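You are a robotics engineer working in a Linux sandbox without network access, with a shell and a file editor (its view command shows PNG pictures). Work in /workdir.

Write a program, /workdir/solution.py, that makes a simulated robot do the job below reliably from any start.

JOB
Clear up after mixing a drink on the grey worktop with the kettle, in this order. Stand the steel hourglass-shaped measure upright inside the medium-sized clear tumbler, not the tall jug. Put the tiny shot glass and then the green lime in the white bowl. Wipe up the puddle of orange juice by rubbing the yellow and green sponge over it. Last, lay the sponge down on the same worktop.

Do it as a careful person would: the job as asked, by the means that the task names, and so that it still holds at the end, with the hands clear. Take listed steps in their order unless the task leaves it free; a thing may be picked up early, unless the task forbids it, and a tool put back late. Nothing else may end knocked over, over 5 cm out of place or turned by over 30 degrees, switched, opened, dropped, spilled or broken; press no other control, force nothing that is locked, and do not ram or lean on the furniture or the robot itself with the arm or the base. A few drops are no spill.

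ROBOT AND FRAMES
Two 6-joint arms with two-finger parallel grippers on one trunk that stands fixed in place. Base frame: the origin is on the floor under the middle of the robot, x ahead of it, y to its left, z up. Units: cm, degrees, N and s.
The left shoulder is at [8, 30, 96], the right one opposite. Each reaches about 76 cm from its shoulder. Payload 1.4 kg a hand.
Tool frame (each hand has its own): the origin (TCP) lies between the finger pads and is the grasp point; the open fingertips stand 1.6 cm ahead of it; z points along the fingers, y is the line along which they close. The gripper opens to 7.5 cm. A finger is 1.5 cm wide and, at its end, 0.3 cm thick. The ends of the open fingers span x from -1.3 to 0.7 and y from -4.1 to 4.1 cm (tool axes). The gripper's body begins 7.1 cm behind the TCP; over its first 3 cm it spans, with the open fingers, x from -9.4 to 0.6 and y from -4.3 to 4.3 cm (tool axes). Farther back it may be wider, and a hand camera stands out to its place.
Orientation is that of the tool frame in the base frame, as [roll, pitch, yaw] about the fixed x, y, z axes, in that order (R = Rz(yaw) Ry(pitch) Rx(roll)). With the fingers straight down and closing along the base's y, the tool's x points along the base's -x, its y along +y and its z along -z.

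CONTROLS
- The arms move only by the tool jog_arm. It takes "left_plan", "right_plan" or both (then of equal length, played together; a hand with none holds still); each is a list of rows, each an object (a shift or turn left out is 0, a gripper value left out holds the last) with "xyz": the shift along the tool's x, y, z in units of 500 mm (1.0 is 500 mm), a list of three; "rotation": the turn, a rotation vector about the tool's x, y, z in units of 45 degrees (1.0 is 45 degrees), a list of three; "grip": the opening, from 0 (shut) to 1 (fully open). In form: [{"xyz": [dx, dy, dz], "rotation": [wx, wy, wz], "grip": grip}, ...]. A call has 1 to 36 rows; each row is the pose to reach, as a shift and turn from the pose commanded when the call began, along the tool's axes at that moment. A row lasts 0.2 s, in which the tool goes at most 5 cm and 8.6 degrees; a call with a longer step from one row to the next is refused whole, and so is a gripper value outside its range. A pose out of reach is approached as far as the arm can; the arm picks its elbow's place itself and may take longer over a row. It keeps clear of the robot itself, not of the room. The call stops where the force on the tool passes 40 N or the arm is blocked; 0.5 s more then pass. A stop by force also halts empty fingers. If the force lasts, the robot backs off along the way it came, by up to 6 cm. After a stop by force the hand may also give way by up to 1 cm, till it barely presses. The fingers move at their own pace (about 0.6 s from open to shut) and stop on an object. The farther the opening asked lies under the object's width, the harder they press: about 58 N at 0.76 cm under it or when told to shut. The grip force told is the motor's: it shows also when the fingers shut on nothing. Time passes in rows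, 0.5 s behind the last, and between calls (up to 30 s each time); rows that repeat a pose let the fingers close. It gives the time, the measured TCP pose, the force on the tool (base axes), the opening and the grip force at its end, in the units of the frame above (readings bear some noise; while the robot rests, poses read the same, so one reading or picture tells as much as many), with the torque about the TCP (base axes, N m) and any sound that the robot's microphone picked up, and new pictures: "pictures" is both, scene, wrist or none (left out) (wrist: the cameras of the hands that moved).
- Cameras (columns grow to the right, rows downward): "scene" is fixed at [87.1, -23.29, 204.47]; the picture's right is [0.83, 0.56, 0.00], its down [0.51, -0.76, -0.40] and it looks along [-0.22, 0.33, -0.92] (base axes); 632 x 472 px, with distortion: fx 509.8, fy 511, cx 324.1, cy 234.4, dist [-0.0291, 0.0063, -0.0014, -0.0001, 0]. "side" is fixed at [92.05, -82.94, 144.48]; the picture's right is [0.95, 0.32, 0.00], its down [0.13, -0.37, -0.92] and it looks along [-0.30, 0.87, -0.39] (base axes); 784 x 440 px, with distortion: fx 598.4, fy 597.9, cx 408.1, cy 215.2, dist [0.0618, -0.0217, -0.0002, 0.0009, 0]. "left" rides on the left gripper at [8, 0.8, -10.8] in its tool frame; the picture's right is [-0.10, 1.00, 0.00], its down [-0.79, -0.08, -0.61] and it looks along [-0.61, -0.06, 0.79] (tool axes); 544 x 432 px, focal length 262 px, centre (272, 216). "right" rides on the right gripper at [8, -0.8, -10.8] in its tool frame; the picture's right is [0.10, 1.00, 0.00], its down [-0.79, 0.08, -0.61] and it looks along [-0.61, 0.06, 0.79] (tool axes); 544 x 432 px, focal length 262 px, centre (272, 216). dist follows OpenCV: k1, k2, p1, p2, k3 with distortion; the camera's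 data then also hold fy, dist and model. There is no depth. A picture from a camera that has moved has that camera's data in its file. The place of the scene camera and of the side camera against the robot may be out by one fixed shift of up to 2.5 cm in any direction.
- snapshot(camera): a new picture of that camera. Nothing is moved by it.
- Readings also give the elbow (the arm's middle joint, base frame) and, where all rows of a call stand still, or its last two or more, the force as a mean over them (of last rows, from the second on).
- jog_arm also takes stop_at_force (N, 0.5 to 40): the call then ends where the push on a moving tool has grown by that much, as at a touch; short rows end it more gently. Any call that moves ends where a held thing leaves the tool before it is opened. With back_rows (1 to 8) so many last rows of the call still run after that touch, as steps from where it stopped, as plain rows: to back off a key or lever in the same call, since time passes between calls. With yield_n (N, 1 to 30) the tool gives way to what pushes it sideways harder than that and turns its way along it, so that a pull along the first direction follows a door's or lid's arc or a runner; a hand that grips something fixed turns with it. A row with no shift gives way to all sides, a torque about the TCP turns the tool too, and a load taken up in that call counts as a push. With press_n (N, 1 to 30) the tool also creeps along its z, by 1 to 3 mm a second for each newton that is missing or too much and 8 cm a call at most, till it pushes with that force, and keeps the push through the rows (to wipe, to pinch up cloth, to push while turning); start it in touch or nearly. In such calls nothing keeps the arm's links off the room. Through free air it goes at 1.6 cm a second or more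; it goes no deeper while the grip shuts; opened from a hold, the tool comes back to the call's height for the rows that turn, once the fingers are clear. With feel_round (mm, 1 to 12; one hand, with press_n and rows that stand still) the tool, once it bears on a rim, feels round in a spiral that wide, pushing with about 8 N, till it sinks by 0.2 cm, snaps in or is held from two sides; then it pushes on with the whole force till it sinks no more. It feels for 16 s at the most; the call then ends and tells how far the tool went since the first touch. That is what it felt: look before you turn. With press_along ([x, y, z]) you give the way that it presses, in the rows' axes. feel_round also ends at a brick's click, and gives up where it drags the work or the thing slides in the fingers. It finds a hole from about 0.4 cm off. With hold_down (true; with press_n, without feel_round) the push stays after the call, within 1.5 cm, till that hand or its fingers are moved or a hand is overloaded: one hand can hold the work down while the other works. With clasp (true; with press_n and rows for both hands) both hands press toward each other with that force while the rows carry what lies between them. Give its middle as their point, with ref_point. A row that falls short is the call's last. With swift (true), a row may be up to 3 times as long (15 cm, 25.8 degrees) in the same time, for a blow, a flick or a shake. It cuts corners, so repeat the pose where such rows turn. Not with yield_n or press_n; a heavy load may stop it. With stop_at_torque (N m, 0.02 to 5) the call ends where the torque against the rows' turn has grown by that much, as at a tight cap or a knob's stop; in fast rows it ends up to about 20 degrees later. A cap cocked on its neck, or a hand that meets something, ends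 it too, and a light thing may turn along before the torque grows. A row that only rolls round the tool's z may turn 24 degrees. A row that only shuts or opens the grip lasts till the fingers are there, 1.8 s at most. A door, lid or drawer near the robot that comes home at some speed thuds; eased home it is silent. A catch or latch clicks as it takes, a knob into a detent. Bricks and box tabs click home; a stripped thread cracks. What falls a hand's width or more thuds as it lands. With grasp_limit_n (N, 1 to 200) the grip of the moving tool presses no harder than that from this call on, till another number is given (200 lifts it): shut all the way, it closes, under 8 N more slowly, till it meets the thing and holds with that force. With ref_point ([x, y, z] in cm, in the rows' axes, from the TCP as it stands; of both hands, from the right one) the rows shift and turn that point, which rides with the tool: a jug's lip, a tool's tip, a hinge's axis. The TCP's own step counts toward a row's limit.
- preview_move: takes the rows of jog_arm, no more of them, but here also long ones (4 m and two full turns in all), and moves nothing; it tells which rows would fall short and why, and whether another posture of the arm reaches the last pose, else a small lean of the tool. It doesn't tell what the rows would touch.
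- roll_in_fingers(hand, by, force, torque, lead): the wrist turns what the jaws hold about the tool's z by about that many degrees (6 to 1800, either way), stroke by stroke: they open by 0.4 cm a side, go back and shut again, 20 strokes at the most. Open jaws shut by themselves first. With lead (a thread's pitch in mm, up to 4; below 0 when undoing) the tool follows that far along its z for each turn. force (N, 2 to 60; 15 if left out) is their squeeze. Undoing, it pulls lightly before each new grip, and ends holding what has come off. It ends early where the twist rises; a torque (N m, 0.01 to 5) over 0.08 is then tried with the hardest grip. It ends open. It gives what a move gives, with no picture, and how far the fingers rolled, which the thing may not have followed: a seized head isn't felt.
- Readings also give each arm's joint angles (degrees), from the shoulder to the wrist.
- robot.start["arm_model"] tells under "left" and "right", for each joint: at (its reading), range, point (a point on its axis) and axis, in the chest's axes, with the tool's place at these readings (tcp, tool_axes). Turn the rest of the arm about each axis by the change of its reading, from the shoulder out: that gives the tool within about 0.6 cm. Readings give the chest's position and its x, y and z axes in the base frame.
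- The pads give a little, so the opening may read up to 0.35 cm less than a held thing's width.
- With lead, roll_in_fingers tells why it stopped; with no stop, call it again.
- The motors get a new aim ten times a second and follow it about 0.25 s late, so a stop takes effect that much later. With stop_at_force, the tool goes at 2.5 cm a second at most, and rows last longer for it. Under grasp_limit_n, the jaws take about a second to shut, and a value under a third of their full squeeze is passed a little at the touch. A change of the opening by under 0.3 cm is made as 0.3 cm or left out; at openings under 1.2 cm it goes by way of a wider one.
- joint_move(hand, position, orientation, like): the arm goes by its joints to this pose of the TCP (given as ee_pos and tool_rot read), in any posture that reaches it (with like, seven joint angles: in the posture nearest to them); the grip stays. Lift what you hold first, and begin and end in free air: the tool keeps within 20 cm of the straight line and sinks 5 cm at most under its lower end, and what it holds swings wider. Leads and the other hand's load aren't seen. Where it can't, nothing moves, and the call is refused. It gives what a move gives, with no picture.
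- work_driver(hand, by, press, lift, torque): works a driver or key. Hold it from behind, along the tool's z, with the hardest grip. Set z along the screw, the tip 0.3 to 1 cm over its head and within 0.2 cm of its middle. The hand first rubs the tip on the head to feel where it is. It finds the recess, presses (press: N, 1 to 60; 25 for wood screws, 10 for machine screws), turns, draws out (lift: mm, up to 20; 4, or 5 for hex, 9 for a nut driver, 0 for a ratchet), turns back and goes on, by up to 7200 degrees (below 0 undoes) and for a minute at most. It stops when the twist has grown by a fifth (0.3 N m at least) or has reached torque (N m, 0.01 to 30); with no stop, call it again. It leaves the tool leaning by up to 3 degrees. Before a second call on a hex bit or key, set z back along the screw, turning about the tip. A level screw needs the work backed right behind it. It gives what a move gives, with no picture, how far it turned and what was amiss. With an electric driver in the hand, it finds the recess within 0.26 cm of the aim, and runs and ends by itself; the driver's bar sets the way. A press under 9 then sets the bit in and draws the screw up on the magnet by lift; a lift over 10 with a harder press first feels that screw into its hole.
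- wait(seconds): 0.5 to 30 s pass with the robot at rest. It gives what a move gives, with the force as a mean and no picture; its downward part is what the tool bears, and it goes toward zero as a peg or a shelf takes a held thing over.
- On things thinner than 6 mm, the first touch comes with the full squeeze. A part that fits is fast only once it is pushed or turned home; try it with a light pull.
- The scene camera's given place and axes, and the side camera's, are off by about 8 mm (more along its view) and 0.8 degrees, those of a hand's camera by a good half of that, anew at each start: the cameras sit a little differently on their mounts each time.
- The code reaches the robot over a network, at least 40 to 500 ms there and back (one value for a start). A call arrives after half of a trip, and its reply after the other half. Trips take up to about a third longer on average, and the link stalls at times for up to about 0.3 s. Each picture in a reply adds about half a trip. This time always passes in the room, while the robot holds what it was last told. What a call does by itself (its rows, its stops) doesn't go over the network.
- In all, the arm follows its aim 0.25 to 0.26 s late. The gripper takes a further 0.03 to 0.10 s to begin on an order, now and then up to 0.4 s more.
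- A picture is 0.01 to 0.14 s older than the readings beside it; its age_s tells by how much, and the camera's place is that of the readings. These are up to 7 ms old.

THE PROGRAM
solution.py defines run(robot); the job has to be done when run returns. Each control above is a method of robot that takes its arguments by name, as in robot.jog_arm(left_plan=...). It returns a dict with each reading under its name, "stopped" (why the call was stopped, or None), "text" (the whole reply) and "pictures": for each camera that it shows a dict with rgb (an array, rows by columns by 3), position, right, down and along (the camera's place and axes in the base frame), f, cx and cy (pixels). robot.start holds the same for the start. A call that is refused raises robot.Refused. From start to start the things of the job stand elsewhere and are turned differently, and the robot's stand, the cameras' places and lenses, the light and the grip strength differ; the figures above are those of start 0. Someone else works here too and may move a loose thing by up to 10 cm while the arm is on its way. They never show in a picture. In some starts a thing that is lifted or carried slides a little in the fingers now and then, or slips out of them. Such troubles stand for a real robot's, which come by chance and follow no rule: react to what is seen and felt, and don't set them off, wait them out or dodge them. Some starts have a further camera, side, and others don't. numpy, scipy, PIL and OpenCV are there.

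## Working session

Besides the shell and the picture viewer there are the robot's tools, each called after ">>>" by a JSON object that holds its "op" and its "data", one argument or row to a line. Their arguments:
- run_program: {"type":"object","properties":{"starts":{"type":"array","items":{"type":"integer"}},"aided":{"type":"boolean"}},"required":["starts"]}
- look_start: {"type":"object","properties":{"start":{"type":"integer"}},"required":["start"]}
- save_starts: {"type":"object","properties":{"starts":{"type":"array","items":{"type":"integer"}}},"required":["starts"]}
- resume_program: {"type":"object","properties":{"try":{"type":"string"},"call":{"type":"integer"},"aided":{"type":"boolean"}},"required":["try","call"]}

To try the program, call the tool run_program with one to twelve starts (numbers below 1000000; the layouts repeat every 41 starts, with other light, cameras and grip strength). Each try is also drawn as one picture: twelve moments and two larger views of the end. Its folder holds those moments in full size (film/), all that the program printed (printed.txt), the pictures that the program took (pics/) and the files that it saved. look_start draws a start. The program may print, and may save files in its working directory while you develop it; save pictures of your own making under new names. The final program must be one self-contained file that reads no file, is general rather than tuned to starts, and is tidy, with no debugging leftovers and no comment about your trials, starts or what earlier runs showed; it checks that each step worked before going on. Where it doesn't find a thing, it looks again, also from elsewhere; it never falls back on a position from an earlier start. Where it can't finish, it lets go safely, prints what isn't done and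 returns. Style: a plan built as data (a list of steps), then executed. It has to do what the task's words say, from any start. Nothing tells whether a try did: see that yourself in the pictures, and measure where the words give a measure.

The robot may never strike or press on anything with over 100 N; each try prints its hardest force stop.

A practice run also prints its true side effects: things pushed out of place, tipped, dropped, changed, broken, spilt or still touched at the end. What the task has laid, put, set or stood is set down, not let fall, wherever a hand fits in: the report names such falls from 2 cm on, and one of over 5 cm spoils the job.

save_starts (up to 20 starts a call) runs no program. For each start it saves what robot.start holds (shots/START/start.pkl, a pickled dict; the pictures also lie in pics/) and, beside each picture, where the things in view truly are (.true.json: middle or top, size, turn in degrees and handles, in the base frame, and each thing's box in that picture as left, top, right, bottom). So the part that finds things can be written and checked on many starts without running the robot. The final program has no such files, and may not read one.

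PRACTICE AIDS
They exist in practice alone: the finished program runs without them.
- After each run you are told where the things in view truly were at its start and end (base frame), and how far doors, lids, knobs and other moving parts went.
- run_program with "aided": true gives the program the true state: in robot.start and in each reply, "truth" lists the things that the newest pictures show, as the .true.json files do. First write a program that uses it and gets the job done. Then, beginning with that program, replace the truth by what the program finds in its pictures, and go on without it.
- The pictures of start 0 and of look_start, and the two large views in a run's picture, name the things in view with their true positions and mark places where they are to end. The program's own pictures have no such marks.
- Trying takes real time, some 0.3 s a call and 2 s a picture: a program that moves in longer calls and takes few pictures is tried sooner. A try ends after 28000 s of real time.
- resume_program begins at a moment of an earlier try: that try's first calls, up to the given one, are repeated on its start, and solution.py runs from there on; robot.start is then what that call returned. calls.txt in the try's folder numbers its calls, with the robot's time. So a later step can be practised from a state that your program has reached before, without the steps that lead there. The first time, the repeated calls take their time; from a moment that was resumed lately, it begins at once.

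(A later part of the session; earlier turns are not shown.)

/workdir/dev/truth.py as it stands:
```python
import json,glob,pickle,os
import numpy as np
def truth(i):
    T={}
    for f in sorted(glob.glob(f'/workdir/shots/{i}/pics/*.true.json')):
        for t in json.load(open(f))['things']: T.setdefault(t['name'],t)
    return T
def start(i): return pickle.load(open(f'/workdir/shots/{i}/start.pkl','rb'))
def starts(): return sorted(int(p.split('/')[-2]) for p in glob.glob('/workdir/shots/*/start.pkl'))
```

```bash
cd /workdir && cat src/f_planner.py src/g_arm.py src/h_job.py
```

```text
# ---------------------------------------------------------------------------------------- planning

@dataclass(frozen=True)
class Grip:
    """How a thing is held."""
    heights: tuple                           # of the grasp point above its foot, the safest first
    width: float
    force: float
    skews: tuple = ()                        # allowed angles between the hand's heading and its long axis
    sways: tuple = (0,)                      # allowed slopes of the line along which the fingers close

    @property
    def opening(self):
        return min(self.width + 2.2, GAP)


GRIPS = {
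    "measure": Grip((7.8, 8.4), 4.2, 35),
    "shot glass": Grip((4.5, 5.4), 4.6, 35),
    "lime": Grip((2.6, 3.3), 4.75, 25, (0, -15, 15, -30, 30), (0, -12, 12)),
    "sponge": Grip((2.3,), 6.0, 15, (0,), (0, -10, 10, -20, 20)),
}


@dataclass
class Goal:
    """Places where a thing may be set down."""
    feet: np.ndarray
    costs: np.ndarray
    entry: float                             # height of its foot from which it goes straight down
    tilts: tuple = (0,)                      # by how much it may be tilted as it is let go
    support: str = "worktop"
    yaws: np.ndarray = None                  # how it may be turned, if that matters
    strokes: np.ndarray = None               # shifts that it must be able to make there


@dataclass
class Move:
    """A hand's pose at a thing; `held` is that thing in the tool frame."""
    cost: float
    hand: str = None
    place: np.ndarray = None
    axes: np.ndarray = None
    held: Thing = None
    path: list = None                        # the way down to a set-down


def leaned(axes, angle):
    """The tool's axes with the fingers raised by an angle."""
    return axes @ turn(np.multiply.outer(angle, [0, -1.0, 0]))


def seen_from(thing, place, axes):
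    return Thing(thing.name, axes.T @ (thing.foot - place), axes.T @ thing.axes)


class Planner:
    """Chooses poses and routes by reach and clearance among the things as they stand now."""

    SPARE = 0.7                              # reach that is always kept in hand

    def __init__(self, world, without=None):
        self.arms = world.kinematics
        self.errors = {hand: world.state[world.slots[hand, "joints"]] for hand in HANDS}
        self.things = {thing.name: thing for thing in world.standing() if thing.name not in ("puddle", without)}

    def spare(self, hand, place, axes):
        return self.arms[hand].spare(place, axes, self.errors[hand])

    def distance(self, points, ignored=()):
        middle = points.reshape(-1, 3).mean(0)
        extent = apart(points, middle).max() + 18
        return np.min([thing.distance(points) for name, thing in self.things.items()
                       if name == "worktop" or (name not in ignored and apart(thing.foot, middle) < extent)], axis=0)

    def clearance(self, hand, place, axes, gap):
        """The least distance from the hand and its arm to anything, for arrays of poses."""
        arm, balls = self.arms[hand], hand_balls(round(gap, 1))
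        bones = arm.skeleton(arm.inverse(place, axes)[0])
        links = np.einsum("kb,nbi->nki", [[0, 1, 0, 0], [0, .7, .3, 0], [0, .35, .65, 0], [0, 0, 1, 0], [0, 0, 0, 1]], bones)
        points = np.concatenate([place[:, None] + apply(axes[:, None], balls[:, :3]), links], 1)
        return (self.distance(points) - np.r_[balls[:, 3], [4.5] * 5]).min(1)

    def load_clearance(self, place, axes, held, support=None):
        points = place[:, None] + apply(axes[:, None], np.unique(np.vstack(held.hulls()), axis=0))
        if support:
            points = points + UP * np.maximum(TOP + 2 - points[..., 2:], 0)
        return self.distance(points, (support,)).min(1)

    def costs(self, hand, place, axes, gap):
        """What speaks against each pose; infinite where it cannot be taken."""
        spare = self.spare(hand, place, axes)
        costs, able = np.full(len(place), np.inf), spare > self.SPARE
        if able.any():
            clear = self.clearance(hand, place[able], axes[able], gap)
            costs[able] = np.where(clear > 0, np.maximum(1.6 - clear, 0) ** 2 + np.maximum(2.5 - spare[able], 0) ** 2 / 3, np.inf)
        return costs

    def awkwardness(self, hand, place, axes):
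        joints = self.arms[hand].inverse(place, axes)[0]
        lean = np.degrees(np.arccos(np.clip(-axes[:, 2, 2], -1, 1)))
        return ((lean - 30) / 35) ** 2 + ((joints[:, 4] - 90) / 50) ** 2 + (joints[:, 5] / 90) ** 2

    def grasps(self, thing):
        """All ways to take a thing, the best first, each with a key for how it then sits in the hand."""
        grip = GRIPS[thing.name]
        headings = (thing.yaw + np.add.outer([0, 180], grip.skews).ravel()) if grip.skews else round_angles(30)
        options = grid(headings, np.arange(-40, 86, 5), grip.sways, grip.heights)
        axes = attitude(options[:, 0], options[:, 1]) @ turn(np.outer(options[:, 2], [1, 0, 0]))
        place = thing.world(np.outer(options[:, 3], UP))
        skews = (options[:, 0] - thing.yaw + 90) % 180 - 90 if grip.skews else 0
        moves = []
        for hand in HANDS:
            costs = np.maximum(self.costs(hand, place, axes, grip.opening),
                               self.costs(hand, *self.stand_off(hand, place, axes), grip.opening))
            costs += self.awkwardness(hand, place, axes) + (options[:, 2] / 12) ** 2 + (skews / 20) ** 2
            costs += 1.5 * (options[:, 3] - grip.heights[0])
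            moves += [(Move(costs[k], hand, place[k], axes[k]), (hand, *options[k, 1:]))
                      for k in np.flatnonzero(np.isfinite(costs))]
        return sorted(moves, key=lambda move: move[0].cost)

    def grasp(self, thing, goal):
        """The best way to take a thing so that it can then be brought to the goal."""
        best, onward = Move(np.inf), {}
        for move, key in self.grasps(thing):
            if move.cost >= best.cost:
                break
            move.held = seen_from(thing, move.place, move.axes)
            if key not in onward:
                onward[key] = self.set_down(move.hand, move.held, goal, best.cost - move.cost).cost
            move.cost += onward[key]
            best = move if move.cost < best.cost else best
        return best

    def set_down(self, hand, held, goal, limit=np.inf):
        """The best way to bring what a hand holds to the goal."""
        options = grid(np.arange(len(goal.feet)), round_angles(30) if goal.yaws is None else goal.yaws, goal.tilts)
        which, pivot = options[:, 0].astype(int), UP * LIME[2] * (held.name == "lime")
        axes = leaned(turn(np.outer(options[:, 1], UP)) @ held.axes.T, options[:, 2])
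        place = goal.feet[which] + pivot - axes @ held.world(pivot)
        costs = goal.costs[which] + (options[:, 2] / (1 + max(goal.tilts))) ** 2 + self.awkwardness(hand, place, axes)
        able = (costs < limit) & (self.spare(hand, place, axes) > self.SPARE)
        place, axes, costs, gap = place[able], axes[able], costs[able], GRIPS[held.name].width + 0.8
        strain = self.costs(hand, place, axes, gap)
        best = Move(limit)
        for k in np.argsort(costs + strain)[:40]:
            if not costs[k] + strain[k] < best.cost:
                break
            way_out = self.stand_off(hand, place[k], axes[k], np.array([0.3, 0.6, 1]))
            worst = max(strain[k], self.costs(hand, *way_out, gap).max())
            if goal.strokes is not None:
                strokes = place[k] + goal.strokes, np.tile(axes[k], (len(goal.strokes), 1, 1))
                clear = self.load_clearance(*strokes, held, goal.support).min()
                worst = max(worst, self.costs(hand, *strokes, gap).max()) + (np.inf if clear < 0.3 else max(1.5 - clear, 0) ** 2)
            for slant in (0, 10, 20):
                path = self.way_down(place[k], axes[k], held, goal.entry, slant)
                cost = costs[k] + slant / 15 + max(worst, self.costs(hand, *path, gap).max())
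                if cost < best.cost:
                    best = Move(cost, hand, place[k], axes[k], held, list(zip(*path)))
        return best if best.hand else Move(np.inf)

    @staticmethod
    def way_down(place, axes, held, entry, slant):
        """Poses in which a load sinks from the entry height, coming upright from a slant."""
        foot, shares = place + axes @ held.foot, np.linspace(1, 0, 7)
        slanted = leaned(axes, slant * np.maximum(1.2 * shares - 0.2, 0))
        rise = max(entry - foot[2], 2.0) + 0.035 * slant
        return foot + np.outer(rise * shares, UP) - slanted @ held.foot, slanted

    def within_reach(self, hand, place, axes, most=45):
        """The poses with their fingers raised, by `most` at most, as far as is needed to reach them."""
        angles = np.arange(0, most + 1, 2.5)
        able = self.spare(hand, place[..., None, :], leaned(axes[..., None, :, :], angles)) > self.SPARE + 0.4
        return place, leaned(axes, np.where(able.any(-1), angles[able.argmax(-1)], most))

    def stand_off(self, hand, place, axes, share=1.0):
        """The pose from which the hand comes in to a grasp and to which it withdraws, or a share of the way."""
        shift = 4.0 * UP - 3.0 * axes[..., :, 2]
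        far = self.within_reach(hand, place + shift, axes, 12.5)[1]
        raised = np.degrees(np.arcsin(-(far[..., :, 2] * axes[..., :, 0]).sum(-1)))
        return place + np.asarray(share)[..., None] * shift, leaned(axes, raised * share)

    def route(self, hand, start, end, gap, held=None):
        """Poses between which the joints can go straight, from start to end, clear of everything."""
        arm = self.arms[hand]
        nodes = []
        for place, axes in (start, end):
            inward = unit((arm.foot - place) * [1, 1, 0])
            poses = [self.within_reach(hand, place + UP * rise + inward * back, axes)
                     for rise, back in grid([0, 3, 6, 10, 15], [0, 5, 10, 18])[1:]]
            nodes.append([(place, axes)] + [pose for pose in poses if self.spare(hand, *pose) > self.SPARE])
        joints = [np.array([arm.inverse(*pose)[0] for pose in poses]) for poses in nodes]
        ends = np.array([start[0], end[0]])

        def clear(place, axes):
            clearance = self.clearance(hand, place, axes, gap)
            return np.minimum(clearance, self.load_clearance(place, axes, held)) if held else clearance

        at_ends = clear(ends, np.array([start[1], end[1]])) - 0.3

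        def leg(a, b, margin):
            length = np.linalg.norm(arm.forward(a)[0] - arm.forward(b)[0]) + abs(a - b).max() / 4
            place, axes = arm.forward(np.linspace(a, b, int(length / 1.5) + 2))
            needed = np.minimum(margin, (at_ends + 0.25 * np.linalg.norm(place[:, None] - ends, axis=-1)).min(1))
            overhang = np.maximum(3 - self.things["worktop"].own(place)[:, 0], 0).mean() if held else 0
            return length * (1 + overhang) if (clear(place, axes) >= needed).all() else np.inf

        for margin in (2.5, 1.5, 0.7):
            out, home = (np.array([leg(side[0], node, margin) for node in side]) for side in joints)
            spans = np.linalg.norm(np.array([p for p, _ in nodes[0]])[:, None] - [p for p, _ in nodes[1]], axis=-1)
            least, best = out[:, None] + spans + home, (np.inf,)
            for i, j in zip(*np.unravel_index(np.argsort(least, axis=None), least.shape)):
                if not least[i, j] < best[0] - 8:
                    break
                best = min(best, (out[i] + leg(joints[0][i], joints[1][j], margin) + home[j], i, j))
            if np.isfinite(best[0]):
                return [nodes[0][best[1]], nodes[1][best[2]], end]
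        raise Trouble("no clear route")


# ------------------------------------------------------------------------------------------- moving

class Arm:
    """Drives one hand to true poses, making up for its joints' friction and sag."""

    FRICTION = np.array([0.15, 0.45, 0.45, 0.35, 0.3, 0.27])     # by how much each joint trails

    def __init__(self, job, hand):
        self.job, self.world, self.hand = job, job.world, hand
        self.kinematics = job.world.kinematics[hand]
        self.trim = np.zeros(6)
        self.start_afresh()

    def start_afresh(self):
        self.command = tool_pose(self.job.reply, self.hand)
        self.aim, self.way = self.joints, np.zeros(6)
        self.trim = np.zeros(6)

    @property
    def joints(self):
        return self.kinematics.inverse(*tool_pose(self.job.reply, self.hand))[0]

    @property
    def pose(self):
        return self.world.true_pose(self.hand, self.job.reply)

    @property
    def gap(self):
        return self.job.reply[self.hand + "_finger_gap"]

    def jog(self, rows, **options):
        self.job.reply = self.job.robot.jog_arm(**{self.hand + "_plan": rows}, **options)
        return self.job.reply["stopped"] or ("out of reach" if "out of reach" in self.job.reply["text"] else None)

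    def follow(self, poses, pace=3.5, gap=None, learn=True, **options):
        """Go through these poses at `pace` cm a row. Returns why the arm stopped short, or None."""
        commands = []
        for pose in poses:
            goal = self.world.read_joints(self.hand, *pose)
            places, axes = self.kinematics.forward(np.linspace(self.aim, goal, 9))
            shift = np.linalg.norm(np.diff(places, axis=0), axis=1).max()
            angle = np.linalg.norm(turn_of(axes[1:] @ axes[:-1].transpose(0, 2, 1)), axis=1).max()
            steps = int(8 * max(shift, angle / 1.7) / pace) + 1
            self.way = np.clip(self.way + (goal - self.aim) / 0.15, -1, 1)
            commands += list(np.linspace(self.aim, goal, steps + 1)[1:] + self.trim + self.way * self.FRICTION)
            self.aim = goal
        commands = self.limited(list(zip(*self.kinematics.forward(np.array(commands + commands[-1:])))))
        for first in range(0, len(commands), 36):
            place, axes = self.command
            rows = [{"xyz": (axes.T @ (p - place) / 50).tolist(), "rotation": (turn_of(axes.T @ a) / 45).tolist()}
                    for p, a in commands[first:first + 36]]
            if gap is not None:
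                rows[0]["grip"] = min(gap / GAP, 1.0)
            stopped = self.jog(rows, **options)
            if stopped:
                self.start_afresh()
                return stopped
            self.command = commands[first:first + 36][-1]
        if learn:
            self.trim = np.clip(self.trim + 0.8 * (self.aim - self.joints), -4, 4)
        return None

    def limited(self, commands):
        """The commands with steps put in wherever one is longer than a row may be."""
        result = [self.command]
        for place, axes in commands:
            last_place, last_axes = result[-1]
            rotation = turn_of(last_axes.T @ axes)
            steps = int(max(np.linalg.norm(place - last_place) / 4.8, np.linalg.norm(rotation) / 8.3)) + 1
            result += [(last_place + (place - last_place) * k / steps, last_axes @ turn(rotation * k / steps))
                       for k in range(1, steps + 1)]
        return result[1:]

    def move(self, poses, pace=3.5, **options):
        stopped = self.follow(poses, pace, **options)
        if stopped:
            raise Trouble(f"the {self.hand} arm was stopped: {stopped}")

    def settle(self, pose, tolerance=0.2, pace=1.5):
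        """Go to a near pose and correct what is left over."""
        for _ in range(4):
            self.move([pose], pace)
            if np.linalg.norm(self.pose[0] - pose[0]) < tolerance:
                return

    def stand_off(self, place, axes, share=1.0):
        return Planner(self.world).stand_off(self.hand, place, axes, share)

    def travel(self, pose, gap=None):
        load = self.world.load(self.hand)
        route = Planner(self.world).route(self.hand, self.pose, pose, max(self.gap, gap or 0), load)
        self.move(route, 2.5 if load else 3.5, gap=gap)

    def grip(self, gap, force=None):
        options = {"grasp_limit_n": force} if force else {}
        self.jog([{"grip": float(np.clip(gap / GAP, 0, 1))}] * 2, **options)


# -------------------------------------------------------------------------------------------- goals

def in_tumbler(job):
    tumbler, (floor, _) = job.world.thing("tumbler"), HOLLOWS["tumbler"][0]
    return Goal(tumbler.world([UP * floor]), np.zeros(1), TOP + tumbler.height + 1.8, (0, -4, 4), "tumbler")


def at_side_of_bowl(job):
    """On the bowl's floor, far from the robot, so that there is room for the lime."""
    bowl, angles = job.world.thing("bowl"), round_angles(8)
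    feet = bowl.foot + UP * HOLLOWS["bowl"][0][0] + 1.2 * compass(angles)
    return Goal(feet, 0.5 - 0.5 * np.cos(np.radians(angles)), TOP + bowl.height + 2.0, (0, -4, 4), "bowl")


def low_in_bowl(job):
    """Wherever the lime lies in the bowl beside the shot glass; the lower, the better."""
    bowl, glass = job.world.thing("bowl"), job.world.thing("shot glass")
    columns = bowl.foot + grid(np.arange(-4, 4.1, 0.8), np.arange(-4, 4.1, 0.8), [0])
    middles = columns[apart(columns, bowl.foot) < 4.3, None] + np.outer(np.arange(3.3, 9, 0.1), UP)
    fits = np.minimum(bowl.distance(middles) - 0.1, glass.distance(middles) - 0.3) > LIME[2]
    lowest = np.array([column[fit.argmax()] for column, fit in zip(middles, fits) if fit.any()])
    feet = np.vstack([lowest + UP * (lift - LIME[2]) for lift in (0.0, 0.8, 1.6)])
    costs = 1.5 * (feet[:, 2] - feet[:, 2].min())
    return Goal(feet, costs, TOP + bowl.height + 2.5, (0, -15, 15, -30, 30), "bowl")


def on_puddle(job):
    puddle = job.world.thing("puddle")
    shifts = np.vstack([np.zeros(3), 1.5 * compass(round_angles(6))])
    return Goal(puddle.foot + shifts, np.linalg.norm(shifts, axis=1), TOP + 3.0, strokes=2.5 * compass(round_angles(12)))


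def free_spots(job, name, near):
    """Bare places in the front part of the worktop, the nearer to a point the better."""
    worktop, room = job.world.thing("worktop"), 7.5 if name == "sponge" else 5.5
    feet = worktop.world(grid(np.arange(room - 0.5, 20, 3), np.arange(room + 1 - WORKTOP[1], -12, 3), [0]))
    clear = np.min([apart(feet, thing.foot) - 5 if thing.name == "puddle" else thing.distance(feet + 3 * UP)
                    for thing in job.world.standing() if thing.name not in ("worktop", name)], axis=0)
    costs = np.where(clear > room, apart(feet, near) / 12 + np.maximum(room + 3 - clear, 0) / 2, np.inf)
    best = np.argsort(costs)[:min(np.isfinite(costs).sum(), 30)]
    return Goal(feet[best], costs[best], TOP + 3.0)


def on_worktop(job):
    return free_spots(job, "sponge", job.sponge_home)


# ---------------------------------------------------------------------------------------------- job

class Job:
    """The skills that the steps are made of."""

    PARKED = np.array([0, -38, 108, 62, 90, 0.0])
    LOOSE = ("measure", "tumbler", "shot glass", "bowl", "lime", "sponge")
    ALL = LOOSE + ("puddle", "kettle", "mug")

    def __init__(self, robot):
        self.robot, self.reply = robot, robot.start
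        self.world = World(robot.start)
        self.eyes = Eyes(self.world)
        self.arms = {hand: Arm(self, hand) for hand in HANDS}
        self.sponge_home = None

    def view(self, camera):
        self.arms[camera if camera in HANDS else "left"].jog(
            [{"xyz": [0, 0, 0]}], pictures="wrist" if camera in HANDS else "scene")
        return self.eyes.open(self.reply, camera)

    def park_pose(self, hand):
        return self.world.kinematics[hand].forward(self.PARKED)

    def park(self, *hands):
        for hand in hands:
            if np.linalg.norm(self.arms[hand].pose[0] - self.park_pose(hand)[0]) > 4:
                self.arms[hand].travel(self.park_pose(hand))

    def get_ready(self):
        """Lift both hands clear, find everything and let each arm learn its errors."""
        planner = Planner(self.world)
        for hand, arm in self.arms.items():
            place, axes = arm.pose
            rise = [planner.within_reach(hand, place + UP * z, axes) for z in np.arange(2, 105 - place[2], 3)]
            arm.move(rise + [self.park_pose(hand)], gap=GAP)
        self.eyes.find(self.view("scene"), self.ALL)
        self.sponge_home = self.world.thing("sponge").foot
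        middle = np.mean([self.world.thing(name).foot for name in self.LOOSE], axis=0)
        for hand, arm in self.arms.items():
            for pose in self.viewpoints(hand, middle):
                arm.travel(pose)
                self.eyes.follow(self.view(hand))
            self.park(hand)

    def viewpoints(self, hand, target):
        """High poses from which a hand's camera sees what is around a point."""
        foot = self.world.kinematics[hand].foot * [1, 1, 0]
        toward = np.sign(foot[1])
        for distance, swing, roll in ((32, 0, 0), (42, -12 * toward, 20 * toward)):
            place = foot + distance * compass(bearing(target - foot) + swing) + 111 * UP
            lean = np.degrees(np.arctan2(apart(place, target) + 13, 26)) - 20
            yield Planner(self.world).within_reach(hand, place, attitude(bearing(target - place), lean, roll))

    def look(self, hand, *watched):
        """Look from a hand and from above; make sure that the watched things are where they are thought."""
        self.arms[hand].jog([{"xyz": [0, 0, 0]}], pictures="both")
        close = self.eyes.follow(self.eyes.open(self.reply, hand), watched)
        scene = self.eyes.open(self.reply, "scene")
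        above = self.eyes.follow(scene, watched)
        lost = [name for name in self.LOOSE if above.get(name, 1) < World.SEEN[name] and close.get(name, 0) < 0.5]
        if lost:
            self.eyes.find(scene, lost)
        for name in watched:
            if name in lost or max(close.get(name, 0), above.get(name, 0) - 0.2) < World.SEEN[name]:
                raise Trouble(f"the {name} is not where it was")

    def survey(self):
        self.park(*(hand for hand in HANDS if not self.world.load(hand)))
        scene = self.view("scene")
        scores = self.eyes.follow(scene, self.LOOSE)
        self.eyes.find(scene, [name for name in self.LOOSE if name not in self.world.holders
                               and (name not in self.world.things or scores.get(name, 1) < World.SEEN[name] + 0.15)])

    def fetch(self, name, goal):
        """Take a thing in a way that suits the goal, by way of another spot if need be. Returns the arm."""
        if name in self.world.holders:
            return self.arms[self.world.holders[name]]
        move = Planner(self.world, name).grasp(self.world.thing(name), goal(self))
        if move.cost > 12:
            stopover = self.stopover(name, goal, move.cost)
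            if stopover:
                self.set_down(self.take(name, stopover[0]), lambda job: stopover[1])
                move = Planner(self.world, name).grasp(self.world.thing(name), goal(self))
        if not move.hand:
            raise Trouble(f"the {name} cannot be reached")
        return self.take(name, move)

    def stopover(self, name, goal, limit):
        """A grasp and a spot where a thing can be put down and taken anew for the goal, or None."""
        planner, thing = Planner(self.world, name), self.world.thing(name)
        spots = free_spots(self, name, self.world.thing("worktop").world([8, 0, 0]) * [1, 0, 1])
        best = None
        for foot in spots.feet[::3]:
            radials = [bearing(foot - arm.foot) for arm in planner.arms.values()]
            for yaw in radials if GRIPS[name].skews else [0.0]:
                via = Goal(foot[None], np.zeros(1), spots.entry, (0, -15, 15, -30, 30) if name == "lime" else (0,),
                           yaws=yaw + np.add.outer([0, 180], [0, -12, 12]).ravel() if GRIPS[name].skews else None)
                first = planner.grasp(thing, via)
                if first.cost < limit:
                    cost = first.cost + planner.grasp(Thing(name, foot, turn(UP * yaw)), goal(self)).cost
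                    if cost < limit:
                        best, limit = (first, via), cost
            if limit < 10:
                break
        return best

    def take(self, name, move):
        arm, grip = self.arms[move.hand], GRIPS[name]
        self.park(*(hand for hand in HANDS if hand != move.hand))

        def grasp_pose():
            thing = self.world.thing(name)
            axes = thing.axes @ move.held.axes.T
            place = thing.foot - axes @ move.held.foot
            if np.linalg.norm(place - move.place) > 2.0:
                raise Trouble(f"the {name} has been moved")
            return place, axes

        arm.travel(arm.stand_off(move.place, move.axes), grip.opening)
        self.look(move.hand, name)
        arm.settle(arm.stand_off(*grasp_pose(), 0.5), 0.3)
        self.look(move.hand, name)
        arm.settle(grasp_pose())
        held = seen_from(self.world.thing(name), *arm.pose)
        arm.grip(0, grip.force)
        if not grip.width * 0.6 < arm.gap < grip.width + 0.9:
            raise Trouble(f"the fingers did not close on the {name}")
        held.foot[1] -= held.world(UP * grip.heights[0])[1]
        self.world.put(held, 0.3, move.hand)
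        place, axes = arm.pose
        arm.move([arm.stand_off(place, axes, share) for share in (0.3, 0.6, 1.0)], 1.5)
        self.look(move.hand)
        return arm

    def bring(self, arm, goal, *watched):
        """Carry a load to just above its goal. Returns the tool's pose for setting it down."""
        move = None
        for stage in (0, 0, 4):
            plan = Planner(self.world).set_down(arm.hand, self.world.load(arm.hand), goal(self))
            if not plan.hand:
                raise Trouble("the load cannot be brought there")
            if move is None:
                arm.travel(plan.path[0])
            else:
                arm.move(plan.path[:stage + 1], 1.5)
                arm.settle(plan.path[stage])
            move = plan
            self.look(arm.hand, *watched)
        return Planner(self.world).set_down(arm.hand, self.world.load(arm.hand), goal(self))

    def set_down(self, arm, goal):
        support = goal(self).support
        move = self.bring(arm, goal, *[support] * (support != "worktop"))
        arm.settle(move.path[-2])
        arm.follow([move.path[-1]], 0.7, learn=False)
        held, (place, axes) = self.world.load(arm.hand), arm.pose
        arm.grip(GRIPS[held.name].width + 0.8)
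        foot = move.place + move.axes @ held.foot
        foot[:2] = (place + axes @ held.foot)[:2]
        self.world.put(Thing(held.name, foot, turn(UP * bearing(axes @ held.axes[:, 0]))), 0.4)
        arm.move([arm.stand_off(place, axes, share) for share in (0.2, 0.4, 0.7, 1.0)], 1.0)
        self.look(arm.hand)

    def carry(self, name, goal):
        self.set_down(self.fetch(name, goal), goal)

    def wipe(self, name, goal):
        arm = self.fetch(name, goal)
        move = self.bring(arm, goal)
        arm.settle(move.path[-1])
        circle = [(move.place + stroke, move.axes) for stroke in goal(self).strokes]
        arm.follow(circle * 2 + [move.path[-1]], 1.3, learn=False, press_n=6, press_along=(move.axes.T @ -UP).tolist())
        arm.start_afresh()
        arm.move([(move.place + 5 * UP, move.axes)], 1.5)
        self.look(arm.hand)
        self.world.forget("puddle")


def run(robot):
    job = Job(robot)
    job.get_ready()
    for action, name, goal in ((Job.carry, "measure", in_tumbler), (Job.carry, "shot glass", at_side_of_bowl),
                               (Job.carry, "lime", low_in_bowl), (Job.wipe, "sponge", on_puddle), (Job.carry, "sponge", on_worktop)):
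        for attempt in range(2):
            try:
                action(job, name, goal)
                break
            except Trouble as trouble:
                print("TROUBLE", trouble)
                return
    job.survey()
```

```bash
cd /workdir && cat dev/z_debug.py dev/lib.py dev/t_plan.py dev/mont.py; ls runs/006_start12 runs/006_start12/* | head -120
```

```text
# ---- development harness
import os, pickle, time, traceback
_LOG = []; _N = [0]; _REC = []
def _log(*a): _LOG.append(' '.join(str(x) for x in a))
def _draw(W, v):
    im = np.ascontiguousarray(v.reply['pictures'][v.camera]['rgb'][..., ::-1]).copy()
    for n in list(W.things) + ['fingers']:
        if n in ('kettle', 'mug'): continue
        inh = n == 'fingers' or n in W.holders
        if inh and (v.camera == 'scene' or W.holders.get(n, v.camera) != v.camera): continue
        lens = W.lens(v, in_hand=inh)
        E = finger_outline(v.reply[v.camera + '_finger_gap']) if n == 'fingers' else W.thing(n).outline(lens.place)
        P = np.vstack([e[1] for e in E])
        for p in lens.project(P[lens.depth(P) > 2])[::(2 if v.camera == 'scene' else 1)]:
            cv2.circle(im, tuple(int(x) for x in np.round(p * 8)), 5, (0, 0, 255), -1, cv2.LINE_AA, 3)
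    return im
def _f(x): return '[' + ' '.join(f'{v:.1f}' for v in np.ravel(x)) + ']'
_follow, _find, _arm_follow, _run = Eyes.follow, Eyes.find, Arm.follow, run
def _shot(self, view, what):
    _N[0] += 1; os.makedirs('ov', exist_ok=True)
    cv2.imwrite(f'ov/{_N[0]:03d}_{view.camera}.jpg', _draw(self.world, view))
    W = self.world
    extra = '' if view.camera == 'scene' else ' J' + _f(W.state[W.slots[view.camera, 'joints']]) + ' P' + _f(W.state[W.slots[view.camera, 'play']])
    if W.load(view.camera): extra += ' held ' + _f(W.load(view.camera).foot) + _f(W.load(view.camera).axes[:, 2] * 57.3)
    _log(f'  #{_N[0]} {view.camera}', what, extra)
def _follow2(self, view, *a, **k):
    s = _follow(self, view, *a, **k); _shot(self, view, ' '.join(f'{n[:3]}{v * 100:.0f}' for n, v in s.items())); return s
def _find2(self, view, names, *a, **k):
    s = _find(self, view, names, *a, **k)
    if names: _shot(self, view, f'FIND {list(names)} -> ' + ' '.join(n[:3] + _f(self.world.thing(n).foot) for n in s))
    return s
def _arm_follow2(self, poses, *a, **k):
    s = _arm_follow(self, poses, *a, **k); p, R = self.pose; r = self.job.reply
    _log(f"{len(_REC):3d} t{r['time']:.0f} {self.hand[0]} to", _f(poses[-1][0]), f'L{np.degrees(np.arccos(-R[2, 2])):.0f} err', _f((p - poses[-1][0]) * 10), 'mm', _f(turn_of(R @ poses[-1][1].T)), 'F', _f(r[self.hand + '_force']), 'gap', self.gap, s or '')
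    return s
Eyes.follow, Eyes.find, Arm.follow = _follow2, _find2, _arm_follow2
def _wrap(name):
    f = getattr(Job, name)
    def g(self, *a, **k):
        _log('==', name, *[x if isinstance(x, str) else '' for x in a]); return f(self, *a, **k)
    setattr(Job, name, g)
for _n in ('take', 'set_down', 'wipe', 'survey', 'stopover', 'recover'):
    if hasattr(Job, _n): _wrap(_n)
_tinit = Trouble.__init__
def _tinit2(self, *a): _log('!! TROUBLE', *a); _tinit(self, *a)
Trouble.__init__ = _tinit2
class _Spy:
    def __init__(s, robot): s.robot, s.start, s.Refused = robot, robot.start, robot.Refused
    def __getattr__(s, n):
        def call(**k):
            r = getattr(s.robot, n)(**k); _REC.append((n, k, r))
            plan = k.get('left_plan') or k.get('right_plan') or [{}]
            if 'xyz' not in plan[0]: _log(f'{len(_REC):3d} grip', k.get('grasp_limit_n', ''), plan[0], 'gaps', r['left_finger_gap'], r['right_finger_gap'], r['left_grasp_force'], r['right_grasp_force'], r['stopped'] or '')
            for line in r.get('text', '').split('\n'):
                if 'sound' in line.lower() or 'heard' in line.lower(): _log('   SOUND', line[:150])
            return r
        return call
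def run(robot):
    try: _run(_Spy(robot))
    except Exception: _log(traceback.format_exc()); print('CRASH', traceback.format_exc()[-300:])
    finally:
        open('log.txt', 'w').write('\n'.join(_LOG) + '\n')
        for _, _, r in _REC:
            for p in (r.get('pictures') or {}).values(): p['rgb'] = cv2.imencode('.png', p['rgb'])[1]
        pickle.dump((robot.start, _REC), open('rec.pkl', 'wb'))
import os; os.environ['OMP_NUM_THREADS']='1'; os.environ['OPENBLAS_NUM_THREADS']='1'; os.environ.setdefault('MALLOC_TRIM_THRESHOLD_','2000000000')
import glob, sys, time
sys.path.insert(0,'/workdir/dev')
from truth import *
from mont import mont
for _f in sorted(glob.glob('/workdir/src/[a-y]_*.py')): exec(compile(open(_f).read(),_f,'exec'))
cv2.setNumThreads(1)
np.set_printoptions(precision=2,suppress=True,linewidth=200)
NAMES={'measure':'spirit measure','tumbler':'whisky tumbler','shot glass':'shot glass','bowl':'cereal bowl','lime':'lime','sponge':'sponge','mug':'mug'}
from lib import *
class FakeJob: pass
def world_from_truth(i):
    r=start(i); T=truth(i); W=World(r); E=Eyes(W); v=E.open(r,'scene'); E.find(v,Job.ALL)
    m=np.array(T['mug']['centre'][:2])
    off=np.r_[np.array(T['cereal bowl']['centre'][:2])-W.thing('bowl').foot[:2],0]
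    for n in list(W.things):
        t=W.thing(n); t.foot=t.foot+off
        if n in NAMES and NAMES[n] in T and n!='mug': t.foot=np.r_[T[NAMES[n]]['centre'][:2],TOP]
        if n=='mug': t.axes=turn(UP*-160)
        W.things[n]=t; W.state[W.slots[n]]=0
    J=Job.__new__(Job); J.world=W; J.sponge_home=W.thing('sponge').foot
    return J
def lean(a): return np.degrees(np.arccos(-a[2,2]))
def sim(J,name,goal,out):
    W=J.world; t0=time.time()
    def do(move,g):
        P=Planner(W); park=J.park_pose(move.hand)
        try:
            P.route(move.hand,park,P.stand_off(move.hand,move.place,move.axes),GRIPS[name].opening)
            P=Planner(W,name); d=P.set_down(move.hand,move.held,g)
            P.route(move.hand,P.stand_off(move.hand,move.place,move.axes),d.path[0],GRIPS[name].width,move.held)
            W.put(Thing(name,d.place+d.axes@move.held.foot,turn(UP*bearing(d.axes@move.held.axes[:,0]))),0.1)
            Planner(W).route(move.hand,P.stand_off(move.hand,d.place,d.axes),park,GRIPS[name].width+.8)
        except Trouble as e: out.append('NOROUTE'); return
        out.append(f'{name[:3]} {move.hand[0]}{lean(move.axes):.0f}/{lean(d.path[0][1]):.0f} {move.cost:.1f}'+(f' z{W.thing(name).foot[2]-TOP:.1f}' if name=='lime' else ''))
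    move=Planner(W,name).grasp(W.thing(name),goal(J))
    if move.cost>12:
        s=J.stopover(name,goal,move.cost)
        if s:
            out.append(f'R({move.cost:.0f})'); do(*s); move=Planner(W,name).grasp(W.thing(name),goal(J))
    if not move.hand: out.append(name[:3]+' FAIL')
    else: do(move,goal(J))
    out.append(f'[{time.time()-t0:.0f}s] |')
if __name__=='__main__':
  for i in [int(a) for a in sys.argv[1:]] or starts():
    J=world_from_truth(i); out=[]
    for name,goal in (("measure", in_tumbler), ("shot glass", at_side_of_bowl),("lime", low_in_bowl), ("sponge", on_puddle)): sim(J,name,goal,out)
    print(i,' '.join(out),flush=True)
import sys, cv2, numpy as np
def mont(ims, cols, out, scale=1.0, labels=None):
    ims=[cv2.imread(i) if isinstance(i,str) else i for i in ims]
    h=max(i.shape[0] for i in ims); w=max(i.shape[1] for i in ims)
    rows=(len(ims)+cols-1)//cols
    M=np.zeros((rows*h,cols*w,3),np.uint8)
    for k,i in enumerate(ims):
        i=i.copy()
        if labels: cv2.putText(i,str(labels[k]),(4,18),0,0.6,(0,255,255),2)
        M[k//cols*h:k//cols*h+i.shape[0],k%cols*w:k%cols*w+i.shape[1]]=i
    if scale!=1: M=cv2.resize(M,None,fx=scale,fy=scale,interpolation=cv2.INTER_AREA if scale<1 else cv2.INTER_CUBIC)
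    cv2.imwrite(out,M)
if __name__=='__main__':
    mont(sys.argv[4:],int(sys.argv[1]),sys.argv[3],float(sys.argv[2]),[a.split('/')[-1][:-4] for a in sys.argv[4:]])
runs/006_start12/calls.txt
runs/006_start12/film.png
runs/006_start12/log.txt
runs/006_start12/printed.txt
runs/006_start12/rec.pkl
runs/006_start12/solution.py

runs/006_start12:
calls.txt
film
film.png
log.txt
ov
pics
printed.txt
rec.pkl
solution.py

runs/006_start12/film:
00_0s.png
01_24s.png
02_43s.png
03_62s.png
04_78s.png
05_98s.png
06_111s.png
07_134s.png
08_152s.png
09_177s.png
10_195s.png
11_222s.png

runs/006_start12/ov:
001_scene.jpg
002_left.jpg
003_left.jpg
004_right.jpg
005_right.jpg
006_left.jpg
007_scene.jpg
008_left.jpg
009_scene.jpg
010_left.jpg
011_scene.jpg
012_left.jpg
013_scene.jpg
014_left.jpg
015_scene.jpg
016_left.jpg
017_scene.jpg
018_left.jpg
019_scene.jpg
020_right.jpg
021_scene.jpg
022_right.jpg
023_scene.jpg
024_right.jpg
025_scene.jpg
026_right.jpg
027_scene.jpg
028_right.jpg
029_scene.jpg
030_right.jpg
031_scene.jpg
032_right.jpg
033_scene.jpg
034_right.jpg
035_scene.jpg
036_right.jpg
037_scene.jpg
038_right.jpg
039_scene.jpg
040_right.jpg
041_scene.jpg
042_right.jpg
043_scene.jpg
044_right.jpg
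045_scene.jpg
046_right.jpg
047_scene.jpg
048_right.jpg
049_scene.jpg
050_scene.jpg

runs/006_start12/pics:
000_left.json
000_left.png
000_right.json
000_right.png
000_scene.json
000_scene.png
000_side.json
000_side.png
004_scene.json
004_scene.png
006_left.json
006_left.png
009_left.json
009_left.png
013_right.json
013_right.png
016_right.json
016_right.png
020_left.json
020_left.png
020_scene.json
020_scene.png
022_left.json
022_left.png
022_scene.json
022_scene.png
027_left.json
027_left.png
027_scene.json
027_scene.png
029_left.json
029_left.png
029_scene.json
029_scene.png
032_left.json
```

```bash
cd /workdir && tail -25 runs/006_start12/log.txt | cut -c1-200; cat dev/truth.py; ls runs/006_start12/pics | tail -8; python3 - <<'E'
import cv2,glob
fs=sorted(glob.glob('/workdir/runs/006_start12/pics/*right.png'))
a=cv2.imread(fs[-1]); b=cv2.imread('/workdir/runs/006_start12/ov/048_right.jpg')
import numpy as np
cv2.imwrite('/workdir/v/m.png',np.hstack([a,b]))
print(fs[-1])
E
```

```text
  #41 scene pud73 wor84 mea89 tum91 bow80 
 87 t191 r to [51.7 -15.5 103.0] L34 err [4.6 0.2 9.3] mm [0.6 -1.2 0.0] F [8.4 3.0 4.6] gap 4.18 
 88 t193 r to [51.7 -15.5 103.0] L32 err [-0.8 -0.5 -2.7] mm [-0.3 0.3 -0.0] F [2.4 0.3 -0.1] gap 4.18 
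 89 t194 r to [51.7 -15.5 103.0] L33 err [-0.9 -0.1 -0.2] mm [-0.2 0.0 0.0] F [-0.7 -1.2 -3.2] gap 4.18 
  #42 right lim56 bow74  J[-2.7 1.6 0.6 8.6 -2.6 -2.3] P[0.0 0.1 0.0 0.1 -0.1 0.0] held [0.9 -0.0 2.2][-21.5 -0.2 -53.1]
  #43 scene pud73 wor84 mea89 tum91 bow88 
 91 t198 r to [52.0 -15.6 97.8] L25 err [0.0 2.3 7.3] mm [0.3 -0.9 -0.0] F [-6.1 -0.6 -2.9] gap 4.18 
 92 t200 r to [52.0 -15.6 97.8] L24 err [0.1 0.6 3.7] mm [0.3 -0.0 -0.1] F [-2.7 -0.3 -1.5] gap 4.18 
 93 t201 r to [52.0 -15.6 97.8] L24 err [-0.6 0.3 0.7] mm [0.2 0.3 -0.1] F [-0.3 0.9 0.4] gap 4.18 
  #44 right lim39 pud60 bow74  J[-2.5 1.5 0.6 8.6 -2.7 -2.4] P[-0.1 0.2 0.1 -0.1 -0.1 0.1] held [0.9 -0.0 2.2][-21.5 -0.2 -53.1]
  #45 scene pud73 wor84 mea89 tum91 bow86 
 95 t205 r to [52.0 -15.6 96.4] L22 err [-1.1 -0.4 -1.8] mm [-0.2 -0.0 0.1] F [-7.9 -3.1 -3.7] gap 4.18 
 96 t206 r to [52.0 -15.6 96.4] L22 err [0.6 -0.0 -1.3] mm [-0.2 -0.1 0.1] F [-6.6 -2.6 -3.0] gap 4.18 
 97 t208 r to [52.0 -15.6 95.1] L23 err [3.6 1.4 -1.4] mm [0.1 -0.5 -0.1] F [6.6 3.9 2.3] gap 4.18 
 98 grip  {'grip': 0.74} gaps 5.02 5.57 0.0 0.0 
 99 t213 r to [51.2 -15.4 101.8] L23 err [3.0 -0.7 1.7] mm [0.3 -0.7 0.1] F [-7.0 -3.6 -4.5] gap 5.57 
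  #46 right lim36 bow68  J[-2.5 1.7 0.6 8.8 -2.6 -2.5] P[-0.4 -0.2 -0.2 0.0 -0.3 -0.1]
  #47 scene pud74 bow75 wor84 mea89 tum91 
== wipe sponge 
== take sponge 
101 t221 r to [40.3 -23.4 100.1] L20 err [-0.3 0.1 -1.8] mm [-0.2 0.6 0.0] F [2.0 0.8 0.6] gap 7.48 
  #48 right pud71 bow75 spo33  J[-2.4 2.0 -0.1 8.8 -2.6 -2.5] P[0.3 0.2 0.1 -0.3 0.0 -0.2]
  #49 scene pud73 bow79 wor83 mea89 tum91 sho6 
  #50 scene FIND ['shot glass'] -> sho[57.7 -15.5 92.1] 
!! TROUBLE the sponge is not where it was
import json,glob,pickle,os
import numpy as np
def truth(i):
    T={}
    for f in sorted(glob.glob(f'/workdir/shots/{i}/pics/*.true.json')):
        for t in json.load(open(f))['things']: T.setdefault(t['name'],t)
    return T
def start(i): return pickle.load(open(f'/workdir/shots/{i}/start.pkl','rb'))
def starts(): return sorted(int(p.split('/')[-2]) for p in glob.glob('/workdir/shots/*/start.pkl'))
115_right.json
115_right.png
115_scene.json
115_scene.png
117_right.json
117_right.png
117_scene.json
117_scene.png
/workdir/runs/006_start12/pics/117_right.png
```

View /workdir/v/m.png

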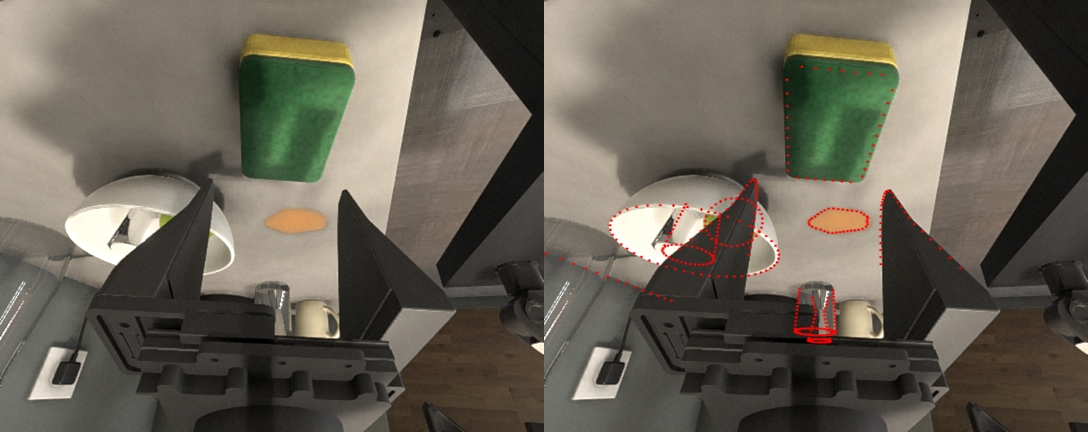

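```bash
cd /workdir/dev && python3 - <<'E'
from lib import *
for i in starts()[:14]:
    T=truth(i); print(i, T.get('sponge'), [k for k in T if 'pill' in k or 'uice' in k or 'udd' in k])
print(list(truth(3).keys()))
a=cv2.imread('/workdir/runs/006_start12/pics/117_right.png')[20:200,220:380]
cv2.imwrite('/workdir/v/m.png',cv2.resize(a,None,fx=4,fy=4,interpolation=cv2.INTER_CUBIC))
E
```

```text
0 {'name': 'sponge', 'centre': [52.6, -15.7, 92.6], 'corners': [[55.2, -11.0, 93.9], [49.2, -11.5, 92.7], [50.0, -20.4, 91.3], [56.0, -19.9, 92.7]], 'top_z': 94.2} []
1 {'name': 'sponge', 'centre': [44.3, -1.8, 92.6], 'corners': [[40.9, 2.4, 91.3], [39.1, -3.3, 91.3], [47.6, -6.0, 92.7], [49.5, -0.3, 91.3]], 'top_z': 94.2} []
2 {'name': 'sponge', 'centre': [40.6, -27.4, 92.6], 'corners': [[41.7, -22.1, 93.9], [36.1, -24.4, 92.7], [39.6, -32.7, 91.3], [45.1, -30.4, 91.3]], 'top_z': 94.2} []
3 {'name': 'sponge', 'centre': [39.5, -19.4, 92.6], 'corners': [[38.7, -14.1, 92.7], [34.3, -18.2, 91.3], [40.4, -24.7, 91.3], [44.7, -20.6, 91.3]], 'top_z': 94.2} []
4 {'name': 'sponge', 'centre': [43.8, -11.4, 92.6], 'corners': [[40.5, -7.2, 91.3], [38.6, -12.8, 91.3], [47.1, -15.6, 93.9], [49.0, -10.0, 91.3]], 'top_z': 94.2} []
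5 {'name': 'sponge', 'centre': [48.8, -17.9, 92.6], 'corners': [[49.4, -12.5, 91.3], [43.6, -19.4, 91.3], [48.2, -23.3, 92.7], [54.0, -16.4, 93.9]], 'top_z': 94.2} []
6 {'name': 'sponge', 'centre': [42.5, -18.9, 92.6], 'corners': [[47.0, -15.9, 91.3], [38.0, -16.0, 91.3], [38.0, -21.9, 91.3], [47.0, -21.9, 92.7]], 'top_z': 94.2} []
7 {'name': 'sponge', 'centre': [44.3, -12.0, 92.6], 'corners': [[47.5, -7.6, 91.3], [39.1, -10.8, 91.3], [41.1, -16.4, 92.7], [49.5, -13.2, 93.9]], 'top_z': 94.2} []
8 {'name': 'sponge', 'centre': [50.2, -20.3, 92.6], 'corners': [[54.7, -17.3, 91.3], [45.7, -17.3, 92.7], [45.7, -23.3, 91.3], [54.7, -23.3, 91.3]], 'top_z': 94.2} []
9 {'name': 'sponge', 'centre': [51.1, -14.8, 92.6], 'corners': [[50.4, -9.5, 91.3], [45.9, -13.4, 91.3], [51.8, -20.1, 93.9], [56.3, -16.2, 91.3]], 'top_z': 94.2} []
10 {'name': 'sponge', 'centre': [39.1, -23.7, 92.6], 'corners': [[41.4, -18.8, 91.3], [35.5, -19.7, 92.7], [36.8, -28.6, 93.9], [42.7, -27.7, 91.3]], 'top_z': 94.2} []
11 {'name': 'sponge', 'centre': [42.9, -9.8, 92.6], 'corners': [[43.8, -4.5, 91.3], [37.6, -11.0, 91.3], [42.0, -15.1, 91.3], [48.2, -8.7, 92.7]], 'top_z': 94.2} []
12 {'name': 'sponge', 'centre': [42.8, -21.7, 93.2], 'corners': [[41.1, -16.6, 93.5], [38.2, -24.6, 93.8], [44.2, -27.1, 93.1], [47.3, -18.5, 92.6]], 'top_z': 95.7} []
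13 {'name': 'sponge', 'centre': [43.6, -28.6, 92.6], 'corners': [[46.3, -23.9, 91.3], [40.3, -24.3, 91.3], [40.9, -33.2, 92.7], [46.9, -32.9, 91.3]], 'top_z': 94.2} []
['spirit measure', 'tumbler', 'shot glass', 'cereal bowl', 'lime', 'sponge', 'left wet bar worktop', 'mug', 'whisky tumbler', 'kettle switch']
```

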